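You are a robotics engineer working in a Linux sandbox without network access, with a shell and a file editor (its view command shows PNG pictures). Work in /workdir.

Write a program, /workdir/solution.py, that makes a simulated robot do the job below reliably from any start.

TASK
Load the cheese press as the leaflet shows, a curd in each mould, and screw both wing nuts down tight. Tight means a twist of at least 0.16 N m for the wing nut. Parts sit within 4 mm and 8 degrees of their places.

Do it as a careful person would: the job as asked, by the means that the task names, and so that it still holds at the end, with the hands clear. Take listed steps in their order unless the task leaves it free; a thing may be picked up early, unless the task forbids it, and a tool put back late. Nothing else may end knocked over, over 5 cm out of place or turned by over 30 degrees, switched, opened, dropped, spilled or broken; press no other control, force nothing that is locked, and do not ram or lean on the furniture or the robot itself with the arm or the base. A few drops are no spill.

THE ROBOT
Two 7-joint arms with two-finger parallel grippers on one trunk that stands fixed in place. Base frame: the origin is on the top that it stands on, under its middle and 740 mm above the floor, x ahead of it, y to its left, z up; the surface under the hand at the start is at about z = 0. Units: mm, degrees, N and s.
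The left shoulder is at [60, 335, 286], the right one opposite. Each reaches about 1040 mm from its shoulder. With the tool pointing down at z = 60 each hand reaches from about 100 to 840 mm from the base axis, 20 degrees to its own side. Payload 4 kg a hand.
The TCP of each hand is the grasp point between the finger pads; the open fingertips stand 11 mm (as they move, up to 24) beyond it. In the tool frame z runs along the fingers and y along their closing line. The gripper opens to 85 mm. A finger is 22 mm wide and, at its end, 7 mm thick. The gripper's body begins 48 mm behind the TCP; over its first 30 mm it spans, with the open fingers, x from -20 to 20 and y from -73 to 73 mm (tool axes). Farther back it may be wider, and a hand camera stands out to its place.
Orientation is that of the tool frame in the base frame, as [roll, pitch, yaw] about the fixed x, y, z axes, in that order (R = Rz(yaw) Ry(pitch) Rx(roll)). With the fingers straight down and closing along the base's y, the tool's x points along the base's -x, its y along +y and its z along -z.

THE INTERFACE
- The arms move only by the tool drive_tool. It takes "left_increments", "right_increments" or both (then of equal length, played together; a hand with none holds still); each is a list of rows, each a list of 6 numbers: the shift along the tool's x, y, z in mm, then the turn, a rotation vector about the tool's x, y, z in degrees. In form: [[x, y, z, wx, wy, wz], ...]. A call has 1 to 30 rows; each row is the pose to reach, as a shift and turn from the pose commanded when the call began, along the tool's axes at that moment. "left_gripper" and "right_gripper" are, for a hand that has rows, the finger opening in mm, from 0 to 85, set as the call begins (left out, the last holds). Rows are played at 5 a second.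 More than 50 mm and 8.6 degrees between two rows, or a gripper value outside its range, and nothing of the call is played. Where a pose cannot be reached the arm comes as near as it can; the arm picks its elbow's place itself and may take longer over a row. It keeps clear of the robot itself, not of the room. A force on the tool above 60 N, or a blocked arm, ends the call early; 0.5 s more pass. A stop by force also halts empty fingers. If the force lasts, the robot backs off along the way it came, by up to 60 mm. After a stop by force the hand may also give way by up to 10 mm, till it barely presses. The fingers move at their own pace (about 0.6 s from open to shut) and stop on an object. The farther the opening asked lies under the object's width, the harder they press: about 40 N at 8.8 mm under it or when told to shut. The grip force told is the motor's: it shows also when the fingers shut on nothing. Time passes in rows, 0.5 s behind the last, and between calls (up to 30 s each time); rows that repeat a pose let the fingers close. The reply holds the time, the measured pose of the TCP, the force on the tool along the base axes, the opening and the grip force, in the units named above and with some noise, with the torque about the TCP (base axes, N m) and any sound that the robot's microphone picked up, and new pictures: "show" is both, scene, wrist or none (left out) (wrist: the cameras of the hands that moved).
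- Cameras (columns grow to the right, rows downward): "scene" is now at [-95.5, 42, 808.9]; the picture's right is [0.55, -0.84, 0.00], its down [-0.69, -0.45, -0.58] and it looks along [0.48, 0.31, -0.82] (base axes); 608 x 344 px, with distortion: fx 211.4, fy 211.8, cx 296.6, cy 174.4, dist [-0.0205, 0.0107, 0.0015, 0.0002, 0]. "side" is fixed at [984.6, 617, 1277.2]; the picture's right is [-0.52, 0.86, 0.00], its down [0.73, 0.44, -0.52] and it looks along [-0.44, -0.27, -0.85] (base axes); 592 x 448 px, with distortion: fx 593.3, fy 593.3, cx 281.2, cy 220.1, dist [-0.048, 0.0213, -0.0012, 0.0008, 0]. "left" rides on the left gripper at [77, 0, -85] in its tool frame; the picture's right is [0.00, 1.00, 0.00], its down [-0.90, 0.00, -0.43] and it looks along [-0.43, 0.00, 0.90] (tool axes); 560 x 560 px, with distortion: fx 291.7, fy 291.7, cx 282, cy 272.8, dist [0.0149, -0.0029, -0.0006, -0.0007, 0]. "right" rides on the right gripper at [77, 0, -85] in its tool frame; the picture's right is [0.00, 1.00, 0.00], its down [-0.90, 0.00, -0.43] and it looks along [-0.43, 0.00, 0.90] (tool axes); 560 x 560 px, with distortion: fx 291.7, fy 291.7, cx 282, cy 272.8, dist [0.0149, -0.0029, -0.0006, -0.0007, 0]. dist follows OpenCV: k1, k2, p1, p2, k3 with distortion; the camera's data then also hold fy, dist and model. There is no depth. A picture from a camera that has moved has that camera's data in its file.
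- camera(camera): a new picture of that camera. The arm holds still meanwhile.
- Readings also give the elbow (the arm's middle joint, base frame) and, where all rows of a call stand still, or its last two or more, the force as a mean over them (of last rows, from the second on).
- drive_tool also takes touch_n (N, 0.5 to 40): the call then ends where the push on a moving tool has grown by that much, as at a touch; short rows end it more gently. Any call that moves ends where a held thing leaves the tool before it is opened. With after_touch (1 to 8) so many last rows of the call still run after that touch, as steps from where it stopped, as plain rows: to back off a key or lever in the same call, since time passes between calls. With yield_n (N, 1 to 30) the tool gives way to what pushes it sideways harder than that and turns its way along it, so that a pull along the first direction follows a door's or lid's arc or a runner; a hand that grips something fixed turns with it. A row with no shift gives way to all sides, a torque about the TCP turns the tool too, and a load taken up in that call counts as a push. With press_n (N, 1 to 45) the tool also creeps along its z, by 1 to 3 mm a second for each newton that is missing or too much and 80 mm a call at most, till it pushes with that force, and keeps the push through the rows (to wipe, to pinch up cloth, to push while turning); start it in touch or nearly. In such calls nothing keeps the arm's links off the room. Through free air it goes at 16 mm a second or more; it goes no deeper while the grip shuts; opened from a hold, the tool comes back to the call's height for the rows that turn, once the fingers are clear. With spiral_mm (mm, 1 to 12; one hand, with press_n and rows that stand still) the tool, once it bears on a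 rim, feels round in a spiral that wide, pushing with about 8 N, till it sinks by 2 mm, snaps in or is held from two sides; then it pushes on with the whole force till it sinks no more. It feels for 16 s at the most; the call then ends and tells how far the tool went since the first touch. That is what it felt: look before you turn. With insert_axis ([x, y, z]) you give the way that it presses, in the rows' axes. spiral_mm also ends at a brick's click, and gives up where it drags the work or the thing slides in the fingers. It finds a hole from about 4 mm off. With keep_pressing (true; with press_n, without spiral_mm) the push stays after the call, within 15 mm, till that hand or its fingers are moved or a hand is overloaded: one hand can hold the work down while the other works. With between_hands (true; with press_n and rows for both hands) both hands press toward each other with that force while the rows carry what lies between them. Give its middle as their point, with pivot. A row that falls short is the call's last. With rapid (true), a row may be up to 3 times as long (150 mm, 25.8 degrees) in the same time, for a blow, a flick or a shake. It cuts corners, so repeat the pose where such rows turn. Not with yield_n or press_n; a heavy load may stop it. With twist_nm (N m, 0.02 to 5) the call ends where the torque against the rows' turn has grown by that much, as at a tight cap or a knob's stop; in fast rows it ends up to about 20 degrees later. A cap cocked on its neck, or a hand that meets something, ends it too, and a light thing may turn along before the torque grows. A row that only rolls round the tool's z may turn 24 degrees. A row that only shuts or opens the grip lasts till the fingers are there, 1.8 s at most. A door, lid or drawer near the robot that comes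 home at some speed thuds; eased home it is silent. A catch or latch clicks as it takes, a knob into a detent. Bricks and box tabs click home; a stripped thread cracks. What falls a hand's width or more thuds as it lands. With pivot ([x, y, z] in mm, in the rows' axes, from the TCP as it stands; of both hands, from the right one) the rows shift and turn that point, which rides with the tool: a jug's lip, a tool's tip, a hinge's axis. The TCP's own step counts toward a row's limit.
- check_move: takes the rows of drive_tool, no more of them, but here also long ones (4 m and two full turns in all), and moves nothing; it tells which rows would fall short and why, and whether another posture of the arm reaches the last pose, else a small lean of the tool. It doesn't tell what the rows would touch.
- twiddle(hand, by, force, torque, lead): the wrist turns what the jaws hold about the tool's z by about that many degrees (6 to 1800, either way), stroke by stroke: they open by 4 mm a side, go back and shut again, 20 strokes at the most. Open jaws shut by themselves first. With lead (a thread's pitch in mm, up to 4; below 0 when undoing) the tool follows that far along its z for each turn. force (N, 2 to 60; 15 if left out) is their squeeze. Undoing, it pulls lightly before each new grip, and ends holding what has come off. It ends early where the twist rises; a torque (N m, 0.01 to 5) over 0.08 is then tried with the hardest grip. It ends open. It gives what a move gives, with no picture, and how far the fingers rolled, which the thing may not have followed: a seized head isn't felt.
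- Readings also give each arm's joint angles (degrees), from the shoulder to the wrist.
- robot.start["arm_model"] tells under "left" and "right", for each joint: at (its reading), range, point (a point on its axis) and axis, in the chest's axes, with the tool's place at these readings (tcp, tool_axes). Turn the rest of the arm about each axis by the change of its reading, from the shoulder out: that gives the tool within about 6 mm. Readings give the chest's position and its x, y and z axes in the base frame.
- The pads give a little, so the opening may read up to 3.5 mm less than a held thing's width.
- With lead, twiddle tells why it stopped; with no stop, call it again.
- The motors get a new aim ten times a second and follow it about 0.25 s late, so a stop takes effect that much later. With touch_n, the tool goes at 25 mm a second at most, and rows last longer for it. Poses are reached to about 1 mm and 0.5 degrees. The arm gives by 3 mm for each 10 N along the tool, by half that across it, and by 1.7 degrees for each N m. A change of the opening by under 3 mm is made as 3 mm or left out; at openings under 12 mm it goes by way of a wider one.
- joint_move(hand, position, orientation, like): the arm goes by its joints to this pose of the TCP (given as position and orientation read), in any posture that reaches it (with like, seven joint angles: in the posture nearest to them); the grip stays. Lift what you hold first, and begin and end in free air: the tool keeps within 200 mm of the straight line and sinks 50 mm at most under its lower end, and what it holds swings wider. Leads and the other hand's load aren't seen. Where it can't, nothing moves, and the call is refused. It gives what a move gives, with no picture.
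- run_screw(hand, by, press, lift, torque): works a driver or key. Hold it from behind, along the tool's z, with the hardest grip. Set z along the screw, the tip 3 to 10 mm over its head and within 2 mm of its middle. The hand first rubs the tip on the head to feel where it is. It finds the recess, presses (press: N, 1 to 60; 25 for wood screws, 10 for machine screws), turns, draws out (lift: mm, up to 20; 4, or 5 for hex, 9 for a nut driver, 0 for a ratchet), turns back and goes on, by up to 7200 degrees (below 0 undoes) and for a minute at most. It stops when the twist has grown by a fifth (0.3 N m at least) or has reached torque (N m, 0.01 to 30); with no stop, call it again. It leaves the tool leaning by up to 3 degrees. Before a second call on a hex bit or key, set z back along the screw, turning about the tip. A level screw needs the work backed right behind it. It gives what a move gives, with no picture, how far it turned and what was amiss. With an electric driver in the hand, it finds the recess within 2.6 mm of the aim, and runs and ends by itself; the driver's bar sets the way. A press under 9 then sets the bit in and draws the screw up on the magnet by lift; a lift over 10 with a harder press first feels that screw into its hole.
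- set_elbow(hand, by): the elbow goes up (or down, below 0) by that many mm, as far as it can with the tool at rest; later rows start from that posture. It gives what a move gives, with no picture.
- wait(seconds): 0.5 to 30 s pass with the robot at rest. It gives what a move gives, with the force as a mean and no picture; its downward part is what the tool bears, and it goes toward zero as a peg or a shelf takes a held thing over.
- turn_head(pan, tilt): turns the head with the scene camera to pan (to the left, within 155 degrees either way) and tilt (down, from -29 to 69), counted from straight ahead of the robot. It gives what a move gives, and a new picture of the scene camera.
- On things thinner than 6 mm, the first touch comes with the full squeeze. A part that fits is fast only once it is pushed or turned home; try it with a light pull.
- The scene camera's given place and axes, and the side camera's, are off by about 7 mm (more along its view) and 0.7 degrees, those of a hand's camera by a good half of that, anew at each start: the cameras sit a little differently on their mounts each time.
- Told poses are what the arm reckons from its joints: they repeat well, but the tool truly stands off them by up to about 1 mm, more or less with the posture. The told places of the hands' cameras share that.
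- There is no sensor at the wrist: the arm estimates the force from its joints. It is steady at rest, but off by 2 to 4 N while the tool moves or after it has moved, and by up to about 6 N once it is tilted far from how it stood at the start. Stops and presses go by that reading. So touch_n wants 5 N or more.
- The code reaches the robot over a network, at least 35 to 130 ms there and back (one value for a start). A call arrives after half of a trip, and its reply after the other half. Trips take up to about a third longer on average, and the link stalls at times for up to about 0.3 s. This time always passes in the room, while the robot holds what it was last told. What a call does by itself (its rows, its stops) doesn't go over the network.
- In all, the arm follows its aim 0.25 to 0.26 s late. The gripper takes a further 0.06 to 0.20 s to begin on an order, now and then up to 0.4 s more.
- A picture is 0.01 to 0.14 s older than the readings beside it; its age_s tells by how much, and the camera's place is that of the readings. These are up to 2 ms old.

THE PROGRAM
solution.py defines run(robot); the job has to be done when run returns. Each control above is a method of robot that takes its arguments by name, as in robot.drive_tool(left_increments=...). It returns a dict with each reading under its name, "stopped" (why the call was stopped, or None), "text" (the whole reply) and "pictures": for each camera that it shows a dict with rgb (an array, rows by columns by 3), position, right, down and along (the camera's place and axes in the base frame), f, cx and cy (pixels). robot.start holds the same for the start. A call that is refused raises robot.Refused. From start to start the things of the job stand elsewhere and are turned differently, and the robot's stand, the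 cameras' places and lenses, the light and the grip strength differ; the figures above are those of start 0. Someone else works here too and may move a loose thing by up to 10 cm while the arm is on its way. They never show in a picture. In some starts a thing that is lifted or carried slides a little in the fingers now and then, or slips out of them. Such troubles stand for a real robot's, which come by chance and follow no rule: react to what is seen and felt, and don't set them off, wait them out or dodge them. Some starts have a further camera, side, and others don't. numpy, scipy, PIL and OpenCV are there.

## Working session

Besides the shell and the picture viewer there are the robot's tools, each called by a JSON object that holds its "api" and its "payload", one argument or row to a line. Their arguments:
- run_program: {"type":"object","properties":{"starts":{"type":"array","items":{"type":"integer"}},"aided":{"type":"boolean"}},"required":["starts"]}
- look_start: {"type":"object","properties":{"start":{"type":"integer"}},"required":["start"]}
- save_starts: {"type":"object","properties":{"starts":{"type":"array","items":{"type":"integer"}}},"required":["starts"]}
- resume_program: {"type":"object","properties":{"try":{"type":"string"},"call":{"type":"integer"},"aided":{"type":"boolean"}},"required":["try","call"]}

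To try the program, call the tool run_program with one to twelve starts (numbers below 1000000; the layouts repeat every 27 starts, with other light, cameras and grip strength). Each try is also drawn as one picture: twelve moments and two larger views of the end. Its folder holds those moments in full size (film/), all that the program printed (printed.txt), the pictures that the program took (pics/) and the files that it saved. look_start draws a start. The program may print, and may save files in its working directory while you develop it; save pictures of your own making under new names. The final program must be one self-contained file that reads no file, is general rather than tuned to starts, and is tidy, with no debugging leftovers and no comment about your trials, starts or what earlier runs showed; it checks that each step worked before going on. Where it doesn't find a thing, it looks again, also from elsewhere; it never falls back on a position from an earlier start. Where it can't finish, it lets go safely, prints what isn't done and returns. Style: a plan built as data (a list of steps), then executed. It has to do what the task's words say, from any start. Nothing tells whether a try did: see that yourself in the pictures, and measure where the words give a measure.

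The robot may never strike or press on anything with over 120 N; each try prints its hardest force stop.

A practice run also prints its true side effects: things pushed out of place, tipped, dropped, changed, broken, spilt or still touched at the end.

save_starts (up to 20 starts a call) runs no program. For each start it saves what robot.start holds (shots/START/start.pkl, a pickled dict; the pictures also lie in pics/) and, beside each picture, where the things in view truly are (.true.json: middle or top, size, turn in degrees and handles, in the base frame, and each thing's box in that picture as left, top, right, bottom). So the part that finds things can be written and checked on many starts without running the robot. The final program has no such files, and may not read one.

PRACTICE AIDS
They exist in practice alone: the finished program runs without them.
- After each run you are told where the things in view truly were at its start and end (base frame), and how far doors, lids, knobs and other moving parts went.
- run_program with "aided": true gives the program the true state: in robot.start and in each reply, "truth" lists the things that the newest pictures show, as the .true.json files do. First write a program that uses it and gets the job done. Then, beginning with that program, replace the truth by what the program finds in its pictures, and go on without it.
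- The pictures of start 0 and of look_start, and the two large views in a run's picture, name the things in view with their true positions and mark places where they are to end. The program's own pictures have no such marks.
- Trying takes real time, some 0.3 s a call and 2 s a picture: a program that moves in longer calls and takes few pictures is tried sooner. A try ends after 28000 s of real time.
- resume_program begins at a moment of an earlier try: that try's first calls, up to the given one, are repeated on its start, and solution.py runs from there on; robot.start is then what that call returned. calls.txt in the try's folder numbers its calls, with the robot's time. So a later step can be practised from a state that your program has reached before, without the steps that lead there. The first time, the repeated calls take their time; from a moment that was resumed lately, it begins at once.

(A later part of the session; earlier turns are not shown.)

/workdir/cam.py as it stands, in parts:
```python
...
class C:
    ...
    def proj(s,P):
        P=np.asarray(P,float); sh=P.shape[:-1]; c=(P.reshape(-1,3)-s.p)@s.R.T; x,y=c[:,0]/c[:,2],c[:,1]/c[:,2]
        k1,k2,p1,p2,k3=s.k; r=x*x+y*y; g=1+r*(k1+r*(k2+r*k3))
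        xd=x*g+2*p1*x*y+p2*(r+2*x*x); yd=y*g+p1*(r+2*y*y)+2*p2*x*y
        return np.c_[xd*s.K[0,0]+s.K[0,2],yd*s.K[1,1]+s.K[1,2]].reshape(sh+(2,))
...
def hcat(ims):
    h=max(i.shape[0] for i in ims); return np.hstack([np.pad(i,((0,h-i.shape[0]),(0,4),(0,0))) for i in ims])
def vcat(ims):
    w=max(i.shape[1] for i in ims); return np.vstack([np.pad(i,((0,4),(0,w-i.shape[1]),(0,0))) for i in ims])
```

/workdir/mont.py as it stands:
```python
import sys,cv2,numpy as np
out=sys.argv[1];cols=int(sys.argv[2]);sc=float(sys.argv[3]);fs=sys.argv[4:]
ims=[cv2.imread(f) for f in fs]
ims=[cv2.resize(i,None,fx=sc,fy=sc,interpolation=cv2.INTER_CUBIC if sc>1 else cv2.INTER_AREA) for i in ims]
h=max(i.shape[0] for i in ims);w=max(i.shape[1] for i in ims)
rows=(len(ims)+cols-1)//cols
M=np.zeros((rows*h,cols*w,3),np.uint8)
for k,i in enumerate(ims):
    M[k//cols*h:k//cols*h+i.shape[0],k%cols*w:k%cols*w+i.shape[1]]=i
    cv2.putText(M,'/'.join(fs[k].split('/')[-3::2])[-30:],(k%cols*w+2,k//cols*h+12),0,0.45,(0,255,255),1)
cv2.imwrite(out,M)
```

{"api": "run_program", "payload": {
  "starts": [27,28,29,30,31,32,33,34,35,36,37,38],
  "aided": true
}}

```text
start 27: the program ran to its end; ended at 82 s after 51 calls; force stops 0; side effects: none; picture: runs/019_start27/film.png
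truly, at the start (base frame, mm): cheese press base middle [289.0, 248.0, 109.0], turned -82.0 degrees; whey tray middle [184.0, 608.0, 10.0], turned 105.0 degrees; pressing bar middle [280.0, -46.0, 10.0], turned -79.0 degrees; cheese mould middle [161.0, 226.0, 35.0], turned -164.0 degrees; fresh curd middle [296.0, 631.0, 27.0], turned -3.0 degrees; cheese follower middle [558.0, 432.0, 22.0], turned -135.0 degrees; coil spring middle [374.0, 78.0, 20.0], turned 10.0 degrees; thick washer middle [429.0, 92.0, 4.0], turned 111.0 degrees; cheese mould middle [371.0, 733.0, 35.0], turned 138.0 degrees; fresh curd middle [581.0, 591.0, 27.0], turned -85.0 degrees; cheese follower middle [447.0, 259.0, 22.0], turned 43.0 degrees; coil spring middle [381.0, 343.0, 20.0], turned -25.0 degrees; thick washer middle [120.0, 140.0, 4.0], turned 52.0 degrees; wing nut middle [108.0, 36.0, 10.0], turned -127.0 degrees; wing nut middle [374.0, -210.0, 10.0], turned 133.0 degrees; peg board middle [363.0, -59.0, 12.0], turned -81.0 degrees
truly, at the end (base frame, mm): cheese press base middle [289.0, 248.0, 109.0], turned -82.0 degrees; whey tray middle [184.0, 608.0, 10.0], turned 105.0 degrees; pressing bar middle [280.0, -46.0, 10.0], turned -79.0 degrees; cheese mould middle [161.0, 226.0, 35.0], turned -164.0 degrees; fresh curd middle [296.0, 631.0, 27.0], turned -3.0 degrees; cheese follower middle [558.0, 432.0, 22.0], turned -135.0 degrees; coil spring middle [374.0, 78.0, 20.0], turned 10.0 degrees; thick washer middle [429.0, 92.0, 4.0], turned 111.0 degrees; cheese mould middle [371.0, 733.0, 35.0], turned 138.0 degrees; fresh curd middle [581.0, 591.0, 27.0], turned -85.0 degrees; cheese follower middle [447.0, 259.0, 22.0], turned 43.0 degrees; coil spring middle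 [381.0, 343.0, 20.0], turned -25.0 degrees; thick washer middle [120.0, 140.0, 4.0], turned 52.0 degrees; wing nut middle [108.0, 36.0, 10.0], turned -127.0 degrees; wing nut middle [374.0, -210.0, 10.0], turned 133.0 degrees; slate board middle [408.0, 560.0, 4.0], turned -81.0 degrees
left (400, 35, 110, 0) None 48 36

start 28: the program ran to its end; ended at 88 s after 51 calls; force stops 0; side effects: none; picture: runs/019_start28/film.png
truly, at the start (base frame, mm): cheese press base middle [315.0, -86.0, 109.0], turned -99.0 degrees; whey tray middle [134.0, 163.0, 10.0], turned -109.0 degrees; pressing bar middle [226.0, -404.0, 10.0], turned -99.0 degrees; cheese mould middle [285.0, 444.0, 35.0], turned 37.0 degrees; fresh curd middle [413.0, 177.0, 27.0], turned -156.0 degrees; cheese follower middle [406.0, 434.0, 22.0], turned -20.0 degrees; coil spring middle [358.0, -315.0, 20.0], turned -120.0 degrees; thick washer middle [148.0, -190.0, 4.0], turned -13.0 degrees; cheese mould middle [456.0, -1.0, 35.0], turned 14.0 degrees; fresh curd middle [531.0, -89.0, 27.0], turned 27.0 degrees; cheese follower middle [613.0, 6.0, 22.0], turned 99.0 degrees; coil spring middle [276.0, -525.0, 9.0], turned -29.0 degrees; thick washer middle [162.0, -258.0, 4.0], turned 14.0 degrees; wing nut middle [419.0, -305.0, 10.0], turned -133.0 degrees; wing nut middle [419.0, -221.0, 10.0], turned -111.0 degrees; leaflet middle [562.0, -422.0, 133.0], turned -98.0 degrees
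truly, at the end (base frame, mm): cheese press base middle [315.0, -86.0, 109.0], turned -99.0 degrees; whey tray middle [134.0, 163.0, 10.0], turned -109.0 degrees; pressing bar middle [226.0, -404.0, 10.0], turned -99.0 degrees; cheese mould middle [285.0, 444.0, 35.0], turned 37.0 degrees; fresh curd middle [413.0, 177.0, 27.0], turned -156.0 degrees; cheese follower middle [406.0, 434.0, 22.0], turned -20.0 degrees; coil spring middle [358.0, -315.0, 20.0], turned -120.0 degrees; thick washer middle [148.0, -190.0, 4.0], turned -13.0 degrees; cheese mould middle [456.0, -1.0, 35.0], turned 14.0 degrees; fresh curd middle [531.0, -89.0, 27.0], turned 27.0 degrees; cheese follower middle [613.0, 6.0, 22.0], turned 99.0 degrees; coil spring middle [276.0, -525.0, 9.0], turned -29.0 degrees; thick washer middle [162.0, -258.0, 4.0], turned 14.0 degrees; wing nut middle [419.0, -305.0, 10.0], turned -133.0 degrees; wing nut middle [419.0, -221.0, 10.0], turned -111.0 degrees; leaflet middle [562.0, -422.0, 133.0], turned -98.0 degrees
right (400, 35, 110, 0) None 59 36

start 29: the program ran to its end; ended at 86 s after 51 calls; force stops 0; side effects: none; picture: runs/019_start29/film.png
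truly, at the start (base frame, mm): cheese press base middle [344.0, -106.0, 109.0], turned -179.0 degrees; whey tray middle [213.0, 117.0, 10.0], turned -154.0 degrees; pressing bar middle [263.0, -373.0, 10.0], turned -87.0 degrees; cheese mould middle [213.0, 496.0, 35.0], turned 67.0 degrees; fresh curd middle [524.0, 427.0, 27.0], turned -5.0 degrees; cheese follower middle [166.0, 281.0, 22.0], turned 78.0 degrees; coil spring middle [305.0, -250.0, 20.0], turned -173.0 degrees; thick washer middle [442.0, -278.0, 4.0], turned 115.0 degrees; cheese mould middle [669.0, 225.0, 35.0], turned -88.0 degrees; fresh curd middle [330.0, 381.0, 27.0], turned 73.0 degrees; cheese follower middle [285.0, 285.0, 22.0], turned -157.0 degrees; coil spring middle [405.0, -503.0, 20.0], turned -106.0 degrees; thick washer middle [325.0, -459.0, 4.0], turned 104.0 degrees; wing nut middle [466.0, -209.0, 10.0], turned -6.0 degrees; wing nut middle [464.0, -359.0, 10.0], turned 120.0 degrees; slate board middle [475.0, 286.0, 4.0], turned -86.0 degrees
truly, at the end (base frame, mm): cheese press base middle [344.0, -106.0, 109.0], turned -179.0 degrees; whey tray middle [213.0, 117.0, 10.0], turned -154.0 degrees; pressing bar middle [263.0, -373.0, 10.0], turned -87.0 degrees; cheese mould middle [213.0, 496.0, 35.0], turned 67.0 degrees; fresh curd middle [524.0, 427.0, 27.0], turned -5.0 degrees; cheese follower middle [166.0, 281.0, 22.0], turned 78.0 degrees; coil spring middle [305.0, -250.0, 20.0], turned -173.0 degrees; thick washer middle [442.0, -278.0, 4.0], turned 115.0 degrees; cheese mould middle [669.0, 225.0, 35.0], turned -88.0 degrees; fresh curd middle [330.0, 381.0, 27.0], turned 73.0 degrees; cheese follower middle [285.0, 285.0, 22.0], turned -157.0 degrees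; coil spring middle [405.0, -503.0, 20.0], turned -106.0 degrees; thick washer middle [325.0, -459.0, 4.0], turned 104.0 degrees; wing nut middle [466.0, -209.0, 10.0], turned -6.0 degrees; wing nut middle [464.0, -359.0, 10.0], turned 120.0 degrees; peg board middle [374.0, -327.0, 12.0], turned -86.0 degrees
left (400, 35, 110, 0) None 46 36
right (400, 35, 110, 0) None 46 36

start 30: the program ran to its end; ended at 84 s after 51 calls; force stops 0; side effects: none; picture: runs/019_start30/film.png
truly, at the start (base frame, mm): cheese press base middle [318.0, 122.0, 109.0], turned 77.0 degrees; whey tray middle [281.0, 419.0, 10.0], turned -92.0 degrees; pressing bar middle [254.0, -272.0, 10.0], turned 85.0 degrees; cheese mould middle [322.0, 632.0, 35.0], turned -84.0 degrees; fresh curd middle [161.0, 350.0, 27.0], turned 154.0 degrees; cheese follower middle [514.0, 206.0, 22.0], turned 15.0 degrees; coil spring middle [120.0, -111.0, 20.0], turned -51.0 degrees; thick washer middle [57.0, -92.0, 4.0], turned 3.0 degrees; cheese mould middle [387.0, 482.0, 35.0], turned -109.0 degrees; fresh curd middle [591.0, 444.0, 27.0], turned -145.0 degrees; cheese follower middle [381.0, 367.0, 22.0], turned -68.0 degrees; coil spring middle [400.0, -290.0, 20.0], turned -137.0 degrees; thick washer middle [88.0, -7.0, 4.0], turned -122.0 degrees; wing nut middle [457.0, 119.0, 10.0], turned 62.0 degrees; wing nut middle [248.0, -72.0, 10.0], turned -101.0 degrees; slate board middle [486.0, 433.0, 4.0], turned -90.0 degrees
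truly, at the end (base frame, mm): cheese press base middle [318.0, 122.0, 109.0], turned 77.0 degrees; whey tray middle [281.0, 419.0, 10.0], turned -92.0 degrees; pressing bar middle [254.0, -272.0, 10.0], turned 85.0 degrees; cheese mould middle [322.0, 632.0, 35.0], turned -84.0 degrees; fresh curd middle [161.0, 350.0, 27.0], turned 154.0 degrees; cheese follower middle [514.0, 206.0, 22.0], turned 15.0 degrees; coil spring middle [120.0, -111.0, 20.0], turned -51.0 degrees; thick washer middle [57.0, -92.0, 4.0], turned 3.0 degrees; cheese mould middle [387.0, 482.0, 35.0], turned -109.0 degrees; fresh curd middle [591.0, 444.0, 27.0], turned -145.0 degrees; cheese follower middle [381.0, 367.0, 22.0], turned -68.0 degrees; coil spring middle [400.0, -290.0, 20.0], turned -137.0 degrees; thick washer middle [88.0, -7.0, 4.0], turned -122.0 degrees; wing nut middle [457.0, 119.0, 10.0], turned 62.0 degrees; wing nut middle [248.0, -72.0, 10.0], turned -101.0 degrees; slate board middle [486.0, 433.0, 4.0], turned -90.0 degrees
right (400, 35, 110, 0) None 45 36

start 31: the program ran to its end; ended at 82 s after 51 calls; force stops 0; side effects: none; picture: runs/019_start31/film.png
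truly, at the start (base frame, mm): cheese press base middle [285.0, 55.0, 109.0], turned -101.0 degrees; whey tray middle [283.0, 457.0, 10.0], turned 81.0 degrees; pressing bar middle [31.0, -127.0, 10.0], turned 178.0 degrees; cheese mould middle [429.0, 431.0, 35.0], turned 39.0 degrees; fresh curd middle [466.0, 105.0, 27.0], turned -57.0 degrees; cheese follower middle [572.0, 59.0, 22.0], turned 172.0 degrees; coil spring middle [167.0, 58.0, 20.0], turned -8.0 degrees; thick washer middle [289.0, -423.0, 4.0], turned 92.0 degrees; cheese mould middle [370.0, 272.0, 35.0], turned -105.0 degrees; fresh curd middle [281.0, 308.0, 27.0], turned 42.0 degrees; cheese follower middle [432.0, -8.0, 22.0], turned 139.0 degrees; coil spring middle [292.0, -274.0, 20.0], turned 33.0 degrees; thick washer middle [250.0, -210.0, 8.0], turned -119.0 degrees; wing nut middle [367.0, -95.0, 10.0], turned -111.0 degrees; wing nut middle [329.0, -160.0, 10.0], turned 39.0 degrees; slate board middle [506.0, 308.0, 4.0], turned -103.0 degrees
truly, at the end (base frame, mm): cheese press base middle [285.0, 55.0, 109.0], turned -101.0 degrees; whey tray middle [283.0, 457.0, 10.0], turned 81.0 degrees; pressing bar middle [31.0, -127.0, 10.0], turned 178.0 degrees; cheese mould middle [429.0, 431.0, 35.0], turned 39.0 degrees; fresh curd middle [466.0, 105.0, 27.0], turned -57.0 degrees; cheese follower middle [572.0, 59.0, 22.0], turned 172.0 degrees; coil spring middle [167.0, 58.0, 20.0], turned -8.0 degrees; thick washer middle [289.0, -423.0, 4.0], turned 92.0 degrees; cheese mould middle [370.0, 272.0, 35.0], turned -105.0 degrees; fresh curd middle [281.0, 308.0, 27.0], turned 42.0 degrees; cheese follower middle [432.0, -8.0, 22.0], turned 139.0 degrees; coil spring middle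 [292.0, -274.0, 20.0], turned 33.0 degrees; thick washer middle [250.0, -210.0, 8.0], turned -119.0 degrees; wing nut middle [367.0, -95.0, 10.0], turned -111.0 degrees; wing nut middle [329.0, -160.0, 10.0], turned 39.0 degrees; leaflet middle [479.0, -314.0, 133.0], turned -99.0 degrees

start 32: the program ran to its end; ended at 99 s after 59 calls; force stops 0; side effects: none; picture: runs/019_start32/film.png
truly, at the start (base frame, mm): cheese press base middle [550.0, -134.0, 109.0], turned 91.0 degrees; whey tray middle [202.0, -196.0, 10.0], turned 145.0 degrees; pressing bar middle [793.0, -164.0, 10.0], turned 7.0 degrees; cheese mould middle [17.0, 112.0, 35.0], turned -110.0 degrees; fresh curd middle [253.0, 108.0, 35.0], turned 131.0 degrees; cheese follower middle [422.0, 0.0, 22.0], turned -22.0 degrees; coil spring middle [396.0, -168.0, 20.0], turned 105.0 degrees; thick washer middle [698.0, -26.0, 12.0], turned -54.0 degrees; cheese mould middle [128.0, 19.0, 35.0], turned 28.0 degrees; fresh curd middle [438.0, 257.0, 27.0], turned -38.0 degrees; cheese follower middle [492.0, 150.0, 22.0], turned 129.0 degrees; coil spring middle [784.0, -95.0, 20.0], turned 9.0 degrees; thick washer middle [708.0, -261.0, 4.0], turned -103.0 degrees; wing nut middle [796.0, 20.0, 10.0], turned 8.0 degrees; wing nut middle [994.0, -93.0, 10.0], turned -88.0 degrees; slate board middle [201.0, 123.0, 4.0], turned -4.0 degrees
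truly, at the end (base frame, mm): cheese press base middle [550.0, -134.0, 109.0], turned 91.0 degrees; whey tray middle [202.0, -196.0, 10.0], turned 145.0 degrees; pressing bar middle [793.0, -164.0, 10.0], turned 7.0 degrees; cheese mould middle [17.0, 112.0, 35.0], turned -110.0 degrees; fresh curd middle [253.0, 108.0, 35.0], turned 131.0 degrees; cheese follower middle [422.0, 0.0, 22.0], turned -22.0 degrees; coil spring middle [396.0, -168.0, 20.0], turned 105.0 degrees; thick washer middle [698.0, -26.0, 12.0], turned -54.0 degrees; cheese mould middle [128.0, 19.0, 35.0], turned 28.0 degrees; fresh curd middle [438.0, 257.0, 27.0], turned -38.0 degrees; cheese follower middle [492.0, 150.0, 22.0], turned 129.0 degrees; coil spring middle [784.0, -95.0, 20.0], turned 9.0 degrees; thick washer middle [708.0, -261.0, 4.0], turned -103.0 degrees; wing nut middle [796.0, 20.0, 10.0], turned 8.0 degrees; wing nut middle [994.0, -93.0, 10.0], turned -88.0 degrees

start 33: the program ran to its end; ended at 87 s after 51 calls; force stops 0; side effects: none; picture: runs/019_start33/film.png
truly, at the start (base frame, mm): cheese press base middle [318.0, -13.0, 109.0], turned -91.0 degrees; whey tray middle [282.0, 394.0, 10.0], turned -95.0 degrees; pressing bar middle [150.0, -352.0, 10.0], turned 89.0 degrees; cheese mould middle [584.0, 213.0, 35.0], turned 169.0 degrees; fresh curd middle [540.0, 79.0, 27.0], turned -25.0 degrees; cheese follower middle [406.0, 304.0, 22.0], turned -34.0 degrees; coil spring middle [218.0, -466.0, 20.0], turned 77.0 degrees; thick washer middle [340.0, -311.0, 12.0], turned 174.0 degrees; cheese mould middle [200.0, 188.0, 35.0], turned 10.0 degrees; fresh curd middle [446.0, 448.0, 27.0], turned 3.0 degrees; cheese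 follower middle [457.0, -10.0, 22.0], turned 33.0 degrees; coil spring middle [156.0, -169.0, 20.0], turned 113.0 degrees; thick washer middle [224.0, -183.0, 4.0], turned 159.0 degrees; wing nut middle [507.0, -81.0, 10.0], turned -177.0 degrees; wing nut middle [479.0, -158.0, 10.0], turned 145.0 degrees; slate board middle [495.0, 253.0, 4.0], turned -92.0 degrees
truly, at the end (base frame, mm): cheese press base middle [318.0, -13.0, 109.0], turned -91.0 degrees; whey tray middle [282.0, 394.0, 10.0], turned -95.0 degrees; pressing bar middle [150.0, -352.0, 10.0], turned 89.0 degrees; cheese mould middle [584.0, 213.0, 35.0], turned 169.0 degrees; fresh curd middle [540.0, 79.0, 27.0], turned -25.0 degrees; cheese follower middle [406.0, 304.0, 22.0], turned -34.0 degrees; coil spring middle [218.0, -466.0, 20.0], turned 77.0 degrees; thick washer middle [340.0, -311.0, 12.0], turned 174.0 degrees; cheese mould middle [200.0, 188.0, 35.0], turned 10.0 degrees; fresh curd middle [446.0, 448.0, 27.0], turned 3.0 degrees; cheese follower middle [457.0, -10.0, 22.0], turned 33.0 degrees; coil spring middle [156.0, -169.0, 20.0], turned 113.0 degrees; thick washer middle [224.0, -183.0, 4.0], turned 159.0 degrees; wing nut middle [507.0, -81.0, 10.0], turned -177.0 degrees; wing nut middle [479.0, -158.0, 10.0], turned 145.0 degrees; leaflet middle [546.0, -445.0, 133.0], turned -95.0 degrees
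left (400, 35, 110, 0) None 55 36
right (400, 35, 110, 0) None 58 36

start 34: the program ran to its end; ended at 93 s after 59 calls; force stops 0; side effects: none; picture: runs/019_start34/film.png
truly, at the start (base frame, mm): cheese press base middle [552.0, -160.0, 109.0], turned -164.0 degrees; whey tray middle [182.0, -161.0, 10.0], turned 64.0 degrees; pressing bar middle [804.0, -233.0, 10.0], turned 74.0 degrees; cheese mould middle [86.0, 144.0, 35.0], turned 148.0 degrees; fresh curd middle [377.0, 29.0, 27.0], turned 106.0 degrees; cheese follower middle [366.0, 276.0, 22.0], turned 116.0 degrees; coil spring middle [554.0, 119.0, 20.0], turned -32.0 degrees; thick washer middle [885.0, 83.0, 4.0], turned 2.0 degrees; cheese mould middle [219.0, 43.0, 35.0], turned -128.0 degrees; fresh curd middle [275.0, 330.0, 27.0], turned 164.0 degrees; cheese follower middle [472.0, 64.0, 22.0], turned 85.0 degrees; coil spring middle [521.0, 197.0, 20.0], turned 83.0 degrees; thick washer middle [619.0, 25.0, 4.0], turned -51.0 degrees; wing nut middle [771.0, 127.0, 10.0], turned -19.0 degrees; wing nut middle [781.0, 70.0, 10.0], turned 1.0 degrees; slate board middle [231.0, 146.0, 4.0], turned -2.0 degrees
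truly, at the end (base frame, mm): cheese press base middle [552.0, -160.0, 109.0], turned -164.0 degrees; whey tray middle [182.0, -161.0, 10.0], turned 64.0 degrees; pressing bar middle [804.0, -233.0, 10.0], turned 74.0 degrees; cheese mould middle [86.0, 144.0, 35.0], turned 148.0 degrees; fresh curd middle [377.0, 29.0, 27.0], turned 106.0 degrees; cheese follower middle [366.0, 276.0, 22.0], turned 116.0 degrees; coil spring middle [554.0, 119.0, 20.0], turned -32.0 degrees; thick washer middle [885.0, 83.0, 4.0], turned 2.0 degrees; cheese mould middle [219.0, 43.0, 35.0], turned -128.0 degrees; fresh curd middle [275.0, 330.0, 27.0], turned 164.0 degrees; cheese follower middle [472.0, 64.0, 22.0], turned 85.0 degrees; coil spring middle [521.0, 197.0, 20.0], turned 83.0 degrees; thick washer middle [619.0, 25.0, 4.0], turned -51.0 degrees; wing nut middle [771.0, 127.0, 10.0], turned -19.0 degrees; wing nut middle [781.0, 70.0, 10.0], turned 1.0 degrees

start 35: the program ran to its end; ended at 82 s after 51 calls; force stops 0; side effects: none; picture: runs/019_start35/film.png
truly, at the start (base frame, mm): cheese press base middle [292.0, 203.0, 109.0], turned -96.0 degrees; whey tray middle [220.0, 533.0, 10.0], turned 9.0 degrees; pressing bar middle [208.0, -101.0, 10.0], turned -90.0 degrees; cheese mould middle [624.0, 488.0, 35.0], turned 84.0 degrees; fresh curd middle [453.0, 273.0, 27.0], turned 155.0 degrees; cheese follower middle [575.0, 247.0, 22.0], turned 58.0 degrees; coil spring middle [340.0, -272.0, 20.0], turned 164.0 degrees; thick washer middle [401.0, -241.0, 4.0], turned -29.0 degrees; cheese mould middle [506.0, 673.0, 35.0], turned -72.0 degrees; fresh curd middle [429.0, 190.0, 27.0], turned -101.0 degrees; cheese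 follower middle [383.0, 417.0, 22.0], turned -85.0 degrees; coil spring middle [59.0, 92.0, 20.0], turned 49.0 degrees; thick washer middle [85.0, 202.0, 4.0], turned 114.0 degrees; wing nut middle [155.0, 177.0, 10.0], turned -59.0 degrees; wing nut middle [373.0, -158.0, 10.0], turned 121.0 degrees; slate board middle [496.0, 494.0, 4.0], turned -95.0 degrees
truly, at the end (base frame, mm): cheese press base middle [292.0, 203.0, 109.0], turned -96.0 degrees; whey tray middle [220.0, 533.0, 10.0], turned 9.0 degrees; pressing bar middle [208.0, -101.0, 10.0], turned -90.0 degrees; cheese mould middle [624.0, 488.0, 35.0], turned 84.0 degrees; fresh curd middle [453.0, 273.0, 27.0], turned 155.0 degrees; cheese follower middle [575.0, 247.0, 22.0], turned 58.0 degrees; coil spring middle [340.0, -272.0, 20.0], turned 164.0 degrees; thick washer middle [401.0, -241.0, 4.0], turned -29.0 degrees; cheese mould middle [506.0, 673.0, 35.0], turned -72.0 degrees; fresh curd middle [429.0, 190.0, 27.0], turned -101.0 degrees; cheese follower middle [383.0, 417.0, 22.0], turned -85.0 degrees; coil spring middle [59.0, 92.0, 20.0], turned 49.0 degrees; thick washer middle [85.0, 202.0, 4.0], turned 114.0 degrees; wing nut middle [155.0, 177.0, 10.0], turned -59.0 degrees; wing nut middle [373.0, -158.0, 10.0], turned 121.0 degrees; slate board middle [496.0, 494.0, 4.0], turned -95.0 degrees
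left (400, 35, 110, 0) None 46 36
right (400, 35, 110, 0) None 48 36

start 36: the program ran to its end; ended at 86 s after 51 calls; force stops 0; side effects: none; picture: runs/019_start36/film.png
truly, at the start (base frame, mm): cheese press base middle [261.0, -180.0, 109.0], turned -93.0 degrees; whey tray middle [214.0, 102.0, 10.0], turned 102.0 degrees; pressing bar middle [355.0, -496.0, 10.0], turned -78.0 degrees; cheese mould middle [173.0, 306.0, 35.0], turned 170.0 degrees; fresh curd middle [526.0, 261.0, 35.0], turned -170.0 degrees; cheese follower middle [532.0, 42.0, 22.0], turned -2.0 degrees; coil spring middle [413.0, -129.0, 20.0], turned -16.0 degrees; thick washer middle [609.0, -525.0, 4.0], turned -94.0 degrees; cheese mould middle [386.0, 207.0, 35.0], turned -108.0 degrees; fresh curd middle [323.0, 368.0, 27.0], turned -141.0 degrees; cheese follower middle [491.0, -62.0, 22.0], turned -76.0 degrees; coil spring middle [542.0, -597.0, 20.0], turned -157.0 degrees; thick washer middle [499.0, -535.0, 9.0], turned 95.0 degrees; wing nut middle [213.0, -426.0, 10.0], turned 144.0 degrees; wing nut middle [518.0, -291.0, 10.0], turned -141.0 degrees; peg board middle [446.0, -437.0, 12.0], turned -81.0 degrees
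truly, at the end (base frame, mm): cheese press base middle [261.0, -180.0, 109.0], turned -93.0 degrees; whey tray middle [214.0, 102.0, 10.0], turned 102.0 degrees; pressing bar middle [355.0, -496.0, 10.0], turned -78.0 degrees; cheese mould middle [173.0, 306.0, 35.0], turned 170.0 degrees; fresh curd middle [526.0, 261.0, 35.0], turned -170.0 degrees; cheese follower middle [532.0, 42.0, 22.0], turned -2.0 degrees; coil spring middle [413.0, -129.0, 20.0], turned -16.0 degrees; thick washer middle [609.0, -525.0, 4.0], turned -94.0 degrees; cheese mould middle [386.0, 207.0, 35.0], turned -108.0 degrees; fresh curd middle [323.0, 368.0, 27.0], turned -141.0 degrees; cheese follower middle [491.0, -62.0, 22.0], turned -76.0 degrees; coil spring middle [542.0, -597.0, 20.0], turned -157.0 degrees; thick washer middle [499.0, -535.0, 9.0], turned 95.0 degrees; wing nut middle [213.0, -426.0, 10.0], turned 144.0 degrees; wing nut middle [518.0, -291.0, 10.0], turned -141.0 degrees; peg board middle [446.0, -437.0, 12.0], turned -81.0 degrees
left (400, 35, 110, 0) None 47 36
right (400, 35, 110, 0) None 47 36

start 37: the program ran to its end; ended at 83 s after 51 calls; force stops 0; side effects: none; picture: runs/019_start37/film.png
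truly, at the start (base frame, mm): cheese press base middle [326.0, -154.0, 109.0], turned -76.0 degrees; whey tray middle [161.0, 142.0, 10.0], turned 33.0 degrees; pressing bar middle [224.0, -598.0, 10.0], turned 69.0 degrees; cheese mould middle [381.0, 167.0, 35.0], turned -79.0 degrees; fresh curd middle [598.0, 146.0, 27.0], turned 0.0 degrees; cheese follower middle [352.0, 78.0, 22.0], turned -63.0 degrees; coil spring middle [503.0, -24.0, 20.0], turned 134.0 degrees; thick washer middle [182.0, -329.0, 4.0], turned 13.0 degrees; cheese mould middle [111.0, -111.0, 35.0], turned -20.0 degrees; fresh curd middle [482.0, -111.0, 27.0], turned -167.0 degrees; cheese follower middle [616.0, -21.0, 22.0], turned -74.0 degrees; coil spring middle [386.0, -538.0, 28.0], turned 140.0 degrees; thick washer middle [453.0, -359.0, 4.0], turned 151.0 degrees; wing nut middle [447.0, -575.0, 10.0], turned 79.0 degrees; wing nut middle [384.0, -657.0, 10.0], turned 58.0 degrees; slate board middle [475.0, 108.0, 4.0], turned -89.0 degrees
truly, at the end (base frame, mm): cheese press base middle [326.0, -154.0, 109.0], turned -76.0 degrees; whey tray middle [161.0, 142.0, 10.0], turned 33.0 degrees; pressing bar middle [224.0, -598.0, 10.0], turned 69.0 degrees; cheese mould middle [381.0, 167.0, 35.0], turned -79.0 degrees; fresh curd middle [598.0, 146.0, 27.0], turned 0.0 degrees; cheese follower middle [352.0, 78.0, 22.0], turned -63.0 degrees; coil spring middle [503.0, -24.0, 20.0], turned 134.0 degrees; thick washer middle [182.0, -329.0, 4.0], turned 13.0 degrees; cheese mould middle [111.0, -111.0, 35.0], turned -20.0 degrees; fresh curd middle [482.0, -111.0, 27.0], turned -167.0 degrees; cheese follower middle [616.0, -21.0, 22.0], turned -74.0 degrees; coil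 spring middle [386.0, -538.0, 28.0], turned 140.0 degrees; thick washer middle [453.0, -359.0, 4.0], turned 151.0 degrees; wing nut middle [447.0, -575.0, 10.0], turned 79.0 degrees; wing nut middle [384.0, -657.0, 10.0], turned 58.0 degrees; peg board middle [358.0, -456.0, 12.0], turned -81.0 degrees
left (400, 35, 110, 0) None 46 36
right (400, 35, 110, 0) None 47 36

start 38: the program ran to its end; ended at 93 s after 59 calls; force stops 0; side effects: none; picture: runs/019_start38/film.png
truly, at the start (base frame, mm): cheese press base middle [525.0, -132.0, 109.0], turned -108.0 degrees; whey tray middle [246.0, -74.0, 10.0], turned -13.0 degrees; pressing bar middle [815.0, -207.0, 10.0], turned -16.0 degrees; cheese mould middle [45.0, 133.0, 35.0], turned 28.0 degrees; fresh curd middle [535.0, 99.0, 27.0], turned 170.0 degrees; cheese follower middle [247.0, 44.0, 22.0], turned 163.0 degrees; coil spring middle [666.0, -21.0, 20.0], turned -45.0 degrees; thick washer middle [761.0, -104.0, 12.0], turned 29.0 degrees; cheese mould middle [86.0, -49.0, 35.0], turned -9.0 degrees; fresh curd middle [312.0, -262.0, 27.0], turned -74.0 degrees; cheese follower middle [457.0, 115.0, 22.0], turned 37.0 degrees; coil spring middle [813.0, 1.0, 20.0], turned 48.0 degrees; thick washer middle [652.0, -241.0, 4.0], turned 137.0 degrees; wing nut middle [786.0, -338.0, 10.0], turned -178.0 degrees; wing nut middle [957.0, -110.0, 10.0], turned 103.0 degrees; slate board middle [240.0, 135.0, 4.0], turned -12.0 degrees
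truly, at the end (base frame, mm): cheese press base middle [525.0, -132.0, 109.0], turned -108.0 degrees; whey tray middle [246.0, -74.0, 10.0], turned -13.0 degrees; pressing bar middle [815.0, -207.0, 10.0], turned -16.0 degrees; cheese mould middle [45.0, 133.0, 35.0], turned 28.0 degrees; fresh curd middle [535.0, 99.0, 27.0], turned 170.0 degrees; cheese follower middle [247.0, 44.0, 22.0], turned 163.0 degrees; coil spring middle [666.0, -21.0, 20.0], turned -45.0 degrees; thick washer middle [761.0, -104.0, 12.0], turned 29.0 degrees; cheese mould middle [86.0, -49.0, 35.0], turned -9.0 degrees; fresh curd middle [312.0, -262.0, 27.0], turned -74.0 degrees; cheese follower middle [457.0, 115.0, 22.0], turned 37.0 degrees; coil spring middle [813.0, 1.0, 20.0], turned 48.0 degrees; thick washer middle [652.0, -241.0, 4.0], turned 137.0 degrees; wing nut middle [786.0, -338.0, 10.0], turned -178.0 degrees; wing nut middle [957.0, -110.0, 10.0], turned 103.0 degrees
```

```bash
cd /workdir && ls runs/019_start32/pics | head -8 && python mont.py v/sc.png 3 0.85 $(for s in 27 28 29 30 31 32 33 34 35 36 37 38; do ls runs/019_start$s/pics/*_scene.png | tail -1; done)
```

```text
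000_left.json
000_left.png
000_right.json
000_right.png
000_scene.json
000_scene.png
000_side.json
000_side.png
```

View /workdir/v/sc.png

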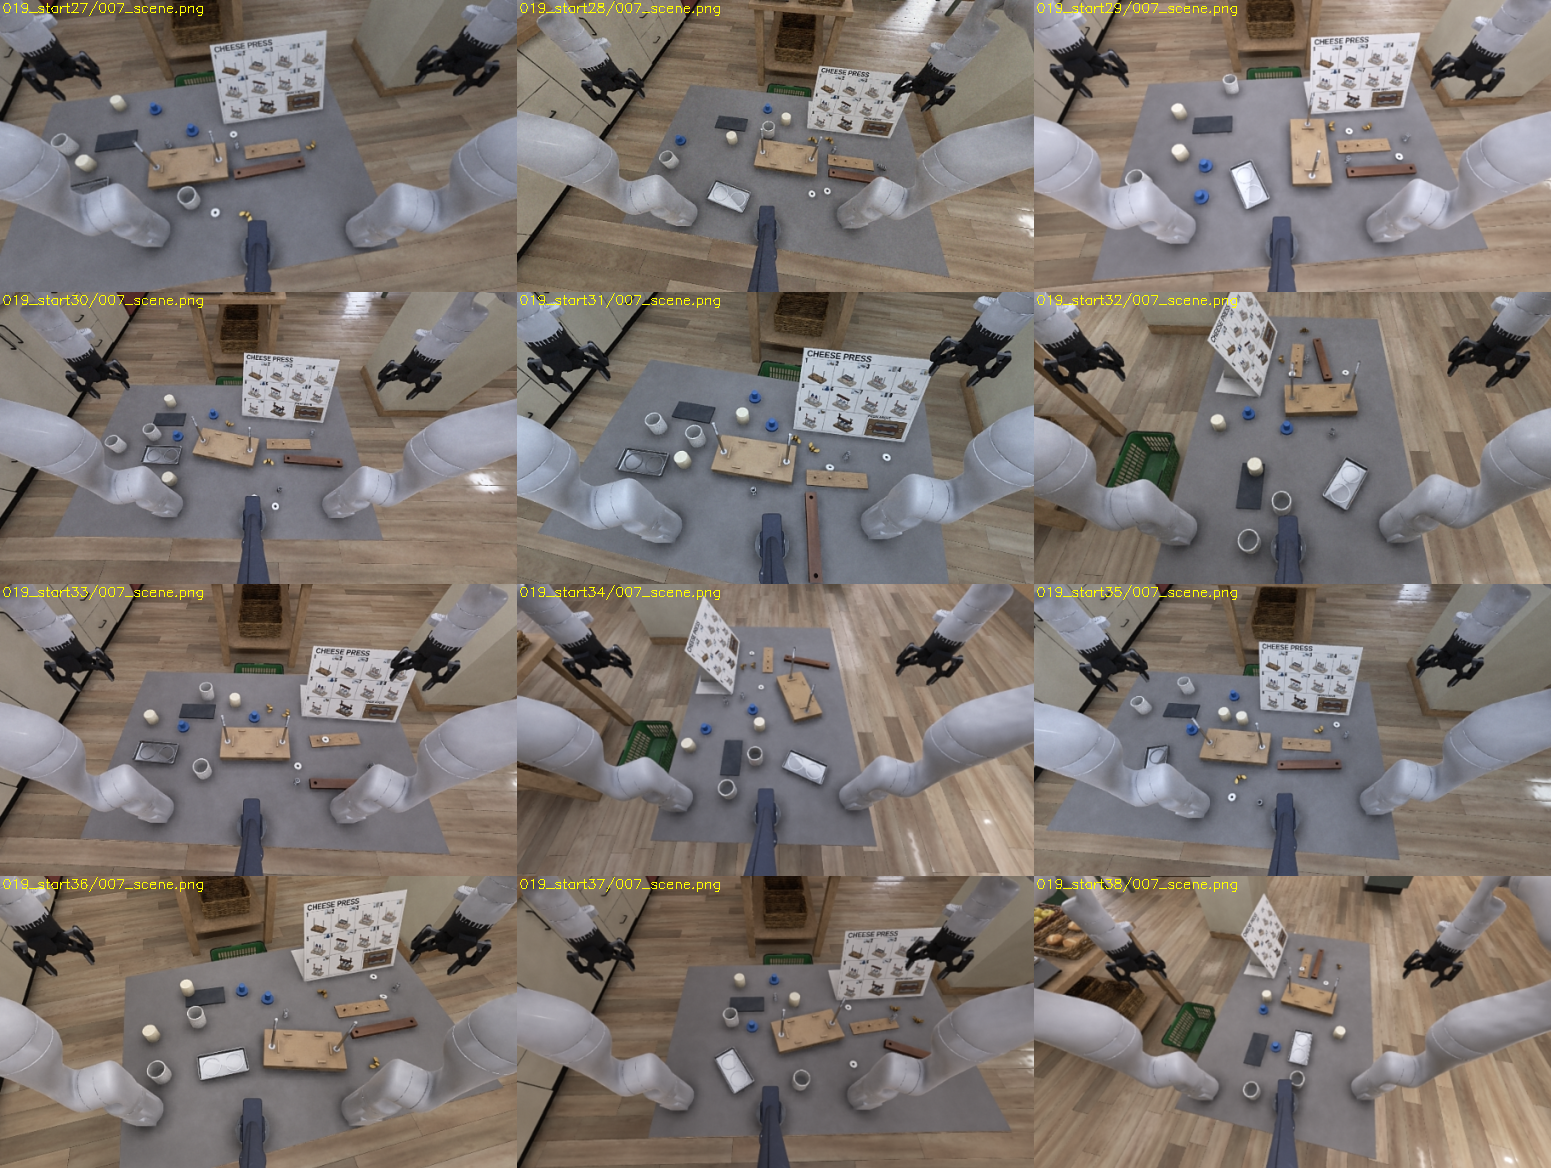

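```bash
cd /workdir
cat > stat1.py <<'E'
import glob,json,numpy as np,cv2
from cam import C
import matplotlib; matplotlib.use('Agg')
E
python -c "import matplotlib" ; cat > stat1.py <<'E'
import glob,json,numpy as np,cv2
from cam import C
def lc(rgb):
    l=np.log(rgb.astype(np.float32)+4); return np.stack([l.mean(-1),l[...,0]-l[...,1],l[...,2]-l[...,1]],-1)
for run in sorted(glob.glob('runs/019_*')):
    T=json.load(open(run+'/survey.json'))['truth']
    for side in('left','right'):
        tabs=[];S={}
        for f in sorted(glob.glob(f'{run}/pics/*_{side}.png'))[1:]:
            c=C(f); im=lc(c.im[...,::-1]); 
            X,Y=np.meshgrid(np.arange(100,600,10),np.arange(-250,250,10)); uv=c.proj(np.stack([X,Y,0*X],-1)).reshape(-1,2); ok=(uv>5).all(1)&(uv[:,0]<555)&(uv[:,1]<310)
            if ok.sum()<300: continue
            v=im[uv[ok,1].astype(int),uv[ok,0].astype(int)]; m=np.median(v,0)
            for k in range(4): m=np.median(v[np.linalg.norm((v-m)*[.3,1,1],axis=1)<.08],0) if (np.linalg.norm((v-m)*[.3,1,1],axis=1)<.08).any() else m
            tabs.append(m)
        tabs=np.array(tabs); print(run[-7:],side,len(tabs),'med',np.round(np.median(tabs,0),2),'L',np.round(tabs[:,0]-np.median(tabs[:,0]),2),'a sd',np.round(np.median(np.abs(tabs[:,1:]-np.median(tabs[:,1:],0)),0),3))
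E
python stat1.py
```

```text
start27 left 6 med [4.88 0.01 0.07] L [ 0.    0.03 -0.04 -0.   -0.01  0.11] a sd [0.001 0.   ]
start27 right 6 med [4.95 0.03 0.05] L [-0.06  0.06  0.02 -0.02  0.07 -0.07] a sd [0.001 0.001]
start28 left 6 med [4.91 0.04 0.02] L [-0.01  0.02  0.04 -0.08  0.01 -0.04] a sd [0.001 0.001]
start28 right 6 med [4.95 0.01 0.04] L [-0.   -0.02 -0.08  0.01  0.    0.02] a sd [0.    0.001]
start29 left 6 med [5.04 0.05 0.03] L [-0.08 -0.03  0.02  0.02 -0.02  0.07] a sd [0.001 0.001]
start29 right 6 med [5.01 0.04 0.04] L [ 0.05 -0.03 -0.06  0.01  0.02 -0.01] a sd [0. 0.]
start30 left 6 med [5.03 0.01 0.07] L [-0.    0.01 -0.    0.01  0.   -0.01] a sd [0.    0.001]
start30 right 6 med [4.88 0.04 0.05] L [-0.08  0.01 -0.01 -0.01  0.09  0.06] a sd [0.001 0.001]
start31 left 6 med [4.88 0.04 0.03] L [-0.03  0.04 -0.06  0.01  0.05 -0.01] a sd [0. 0.]
start31 right 6 med [ 4.85 -0.02  0.05] L [ 0.06 -0.03  0.01 -0.01  0.03 -0.01] a sd [0. 0.]
start32 left 6 med [4.73 0.   0.07] L [ 0.19 -0.09  0.07 -0.06 -0.07  0.06] a sd [0.    0.001]
start32 right 6 med [4.87 0.   0.05] L [ 0.02 -0.05  0.03  0.03 -0.02 -0.04] a sd [0.    0.001]
start33 left 6 med [4.95 0.03 0.06] L [ 0.1  -0.03  0.04 -0.01 -0.    0.  ] a sd [0.001 0.   ]
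start33 right 6 med [4.9  0.06 0.06] L [-0.04  0.09  0.06  0.   -0.05  0.  ] a sd [0.    0.001]
start34 left 6 med [ 4.97 -0.01  0.06] L [ 0.17  0.08 -0.04 -0.06 -0.12  0.04] a sd [0. 0.]
start34 right 6 med [ 4.95 -0.03  0.09] L [ 0.01  0.02 -0.04 -0.01  0.02 -0.05] a sd [0.002 0.001]
start35 left 6 med [5.01 0.01 0.07] L [ 0.02 -0.05  0.01 -0.01  0.03 -0.03] a sd [0.    0.001]
start35 right 6 med [4.93 0.   0.07] L [-0.07 -0.04 -0.    0.01  0.    0.04] a sd [0.    0.001]
start36 left 6 med [5.03 0.03 0.03] L [ 0.11 -0.04 -0.04 -0.01  0.02  0.01] a sd [0. 0.]
start36 right 6 med [4.93 0.04 0.  ] L [-0.08 -0.04  0.03  0.06  0.05 -0.03] a sd [0. 0.]
start37 left 6 med [4.87 0.05 0.02] L [ 0.1  -0.03  0.1  -0.03 -0.01  0.01] a sd [0.001 0.   ]
start37 right 6 med [4.79 0.07 0.02] L [ 0.08 -0.01  0.03 -0.07 -0.07  0.01] a sd [0.    0.001]
start38 left 6 med [ 4.89  0.07 -0.01] L [ 0.24  0.06  0.   -0.01 -0.   -0.03] a sd [0.001 0.001]
start38 right 6 med [4.84 0.04 0.  ] L [ 0.   -0.05 -0.07  0.06 -0.    0.  ] a sd [0.001 0.   ]Traceback (most recent call last):
  File "<string>", line 1, in <module>
    import matplotlib
ModuleNotFoundError: No module named 'matplotlib'
```

```bash
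cd /workdir && cat > stat2.py <<'E'
import glob,json,numpy as np,cv2,collections
from cam import C,hcat,vcat
def lc(rgb):
    l=np.log(rgb.astype(np.float32)+4); return np.stack([l.mean(-1),l[...,0]-l[...,1],l[...,2]-l[...,1]],-1)
S=collections.defaultdict(list); crops=collections.defaultdict(list)
for run in sorted(glob.glob('runs/019_*')):
    T=json.load(open(run+'/survey.json'))['truth']; got=collections.Counter()
    for side in('left','right'):
        for f in sorted(glob.glob(f'{run}/pics/*_{side}.png'))[1:]:
            c=C(f); im=lc(cv2.GaussianBlur(c.im[...,::-1],(0,0),.7))
            v=im[:330:3,::3].reshape(-1,3); g=v[(np.abs(v[:,1]-.03)<.07)&(np.abs(v[:,2]-.04)<.07)&(np.abs(v[:,0]-4.9)<.3)]
            if len(g)<4000: continue
            m=np.median(g,0); im=im-m
            for t in T:
                p=np.array(t['centre']); p[2]=t['foot_top_z'][1]; n=t['name']
                if n=='cheese press base': p[2]=35
                if n=='peg board': p[2]=8; p[0]+=10;p[1]+=10
                if n=='leaflet': continue
                if n=='wing nut': p[2]=10
                if (p-c.p)@c.R[2]<100: continue
                uv=c.proj(p)
                if not(30<uv[0]<530 and 30<uv[1]<290): continue
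                u,w=uv.round().astype(int); q=im[w-6:w+7,u-6:u+7].reshape(-1,3)
                if n=='wing nut': q=q[q[:,2]<np.percentile(q[:,2],40)]
                if n=='thick washer': q=q[q[:,0]>np.percentile(q[:,0],60)]
                S[n].append(np.median(q,0))
                if got[n]<1+(n in('coil spring','whey tray','wing nut')):
                    got[n]+=1; h=22 if n in('coil spring','wing nut','thick washer') else 80 if n=='whey tray' else 44
                    if n in('coil spring','whey tray','wing nut','thick washer','cheese mould','fresh curd'):
                        crops[n].append(cv2.resize(cv2.getRectSubPix(c.im,(2*h,2*h),tuple(map(float,c.proj(np.array(t['centre']))))),(124,124),interpolation=cv2.INTER_CUBIC))
np.set_printoptions(suppress=True,precision=2)
for n,v in S.items(): print(f'{n:18s}',len(v),*[np.percentile(np.array(v)[:,k],[3,50,97]) for k in range(3)])
rows=[hcat(v[i:i+12]) for v in crops.values() for i in range(0,len(v),12) if len(v[i:i+12])>5]
cv2.imwrite('v/crops.png',vcat(rows))
E
python stat2.py
```

```text
whey tray          40 [-0.19  0.42  0.55] [-0.05 -0.03  0.01] [-0.02  0.01  0.04]
fresh curd         97 [0.47 0.53 0.58] [-0.04  0.    0.02] [-0.11 -0.09 -0.06]
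cheese follower    124 [-0.16 -0.01  0.08] [-0.46 -0.39 -0.35] [0.33 0.37 0.43]
cheese mould       56 [-0.6  -0.37 -0.07] [-0.03 -0.02 -0.  ] [-0.03 -0.01  0.02]
coil spring        86 [-0.35 -0.07  0.06] [-0.03 -0.01 -0.  ] [-0.01  0.01  0.02]
slate board        56 [-0.67 -0.54 -0.49] [-0.08 -0.07 -0.06] [0.08 0.09 0.1 ]
wing nut           120 [-1.21 -0.39  0.05] [0.11 0.22 0.31] [-0.82 -0.62 -0.29]
pressing bar       39 [-0.36 -0.28 -0.21] [0.26 0.28 0.3 ] [-0.2  -0.17 -0.14]
thick washer       82 [0.48 0.55 0.6 ] [-0.04 -0.02  0.  ] [-0.06 -0.03 -0.  ]
peg board          56 [0.08 0.12 0.16] [0.13 0.15 0.16] [-0.27 -0.24 -0.23]
cheese press base  68 [0.12 0.19 0.24] [0.1  0.12 0.15] [-0.26 -0.21 -0.19]
```

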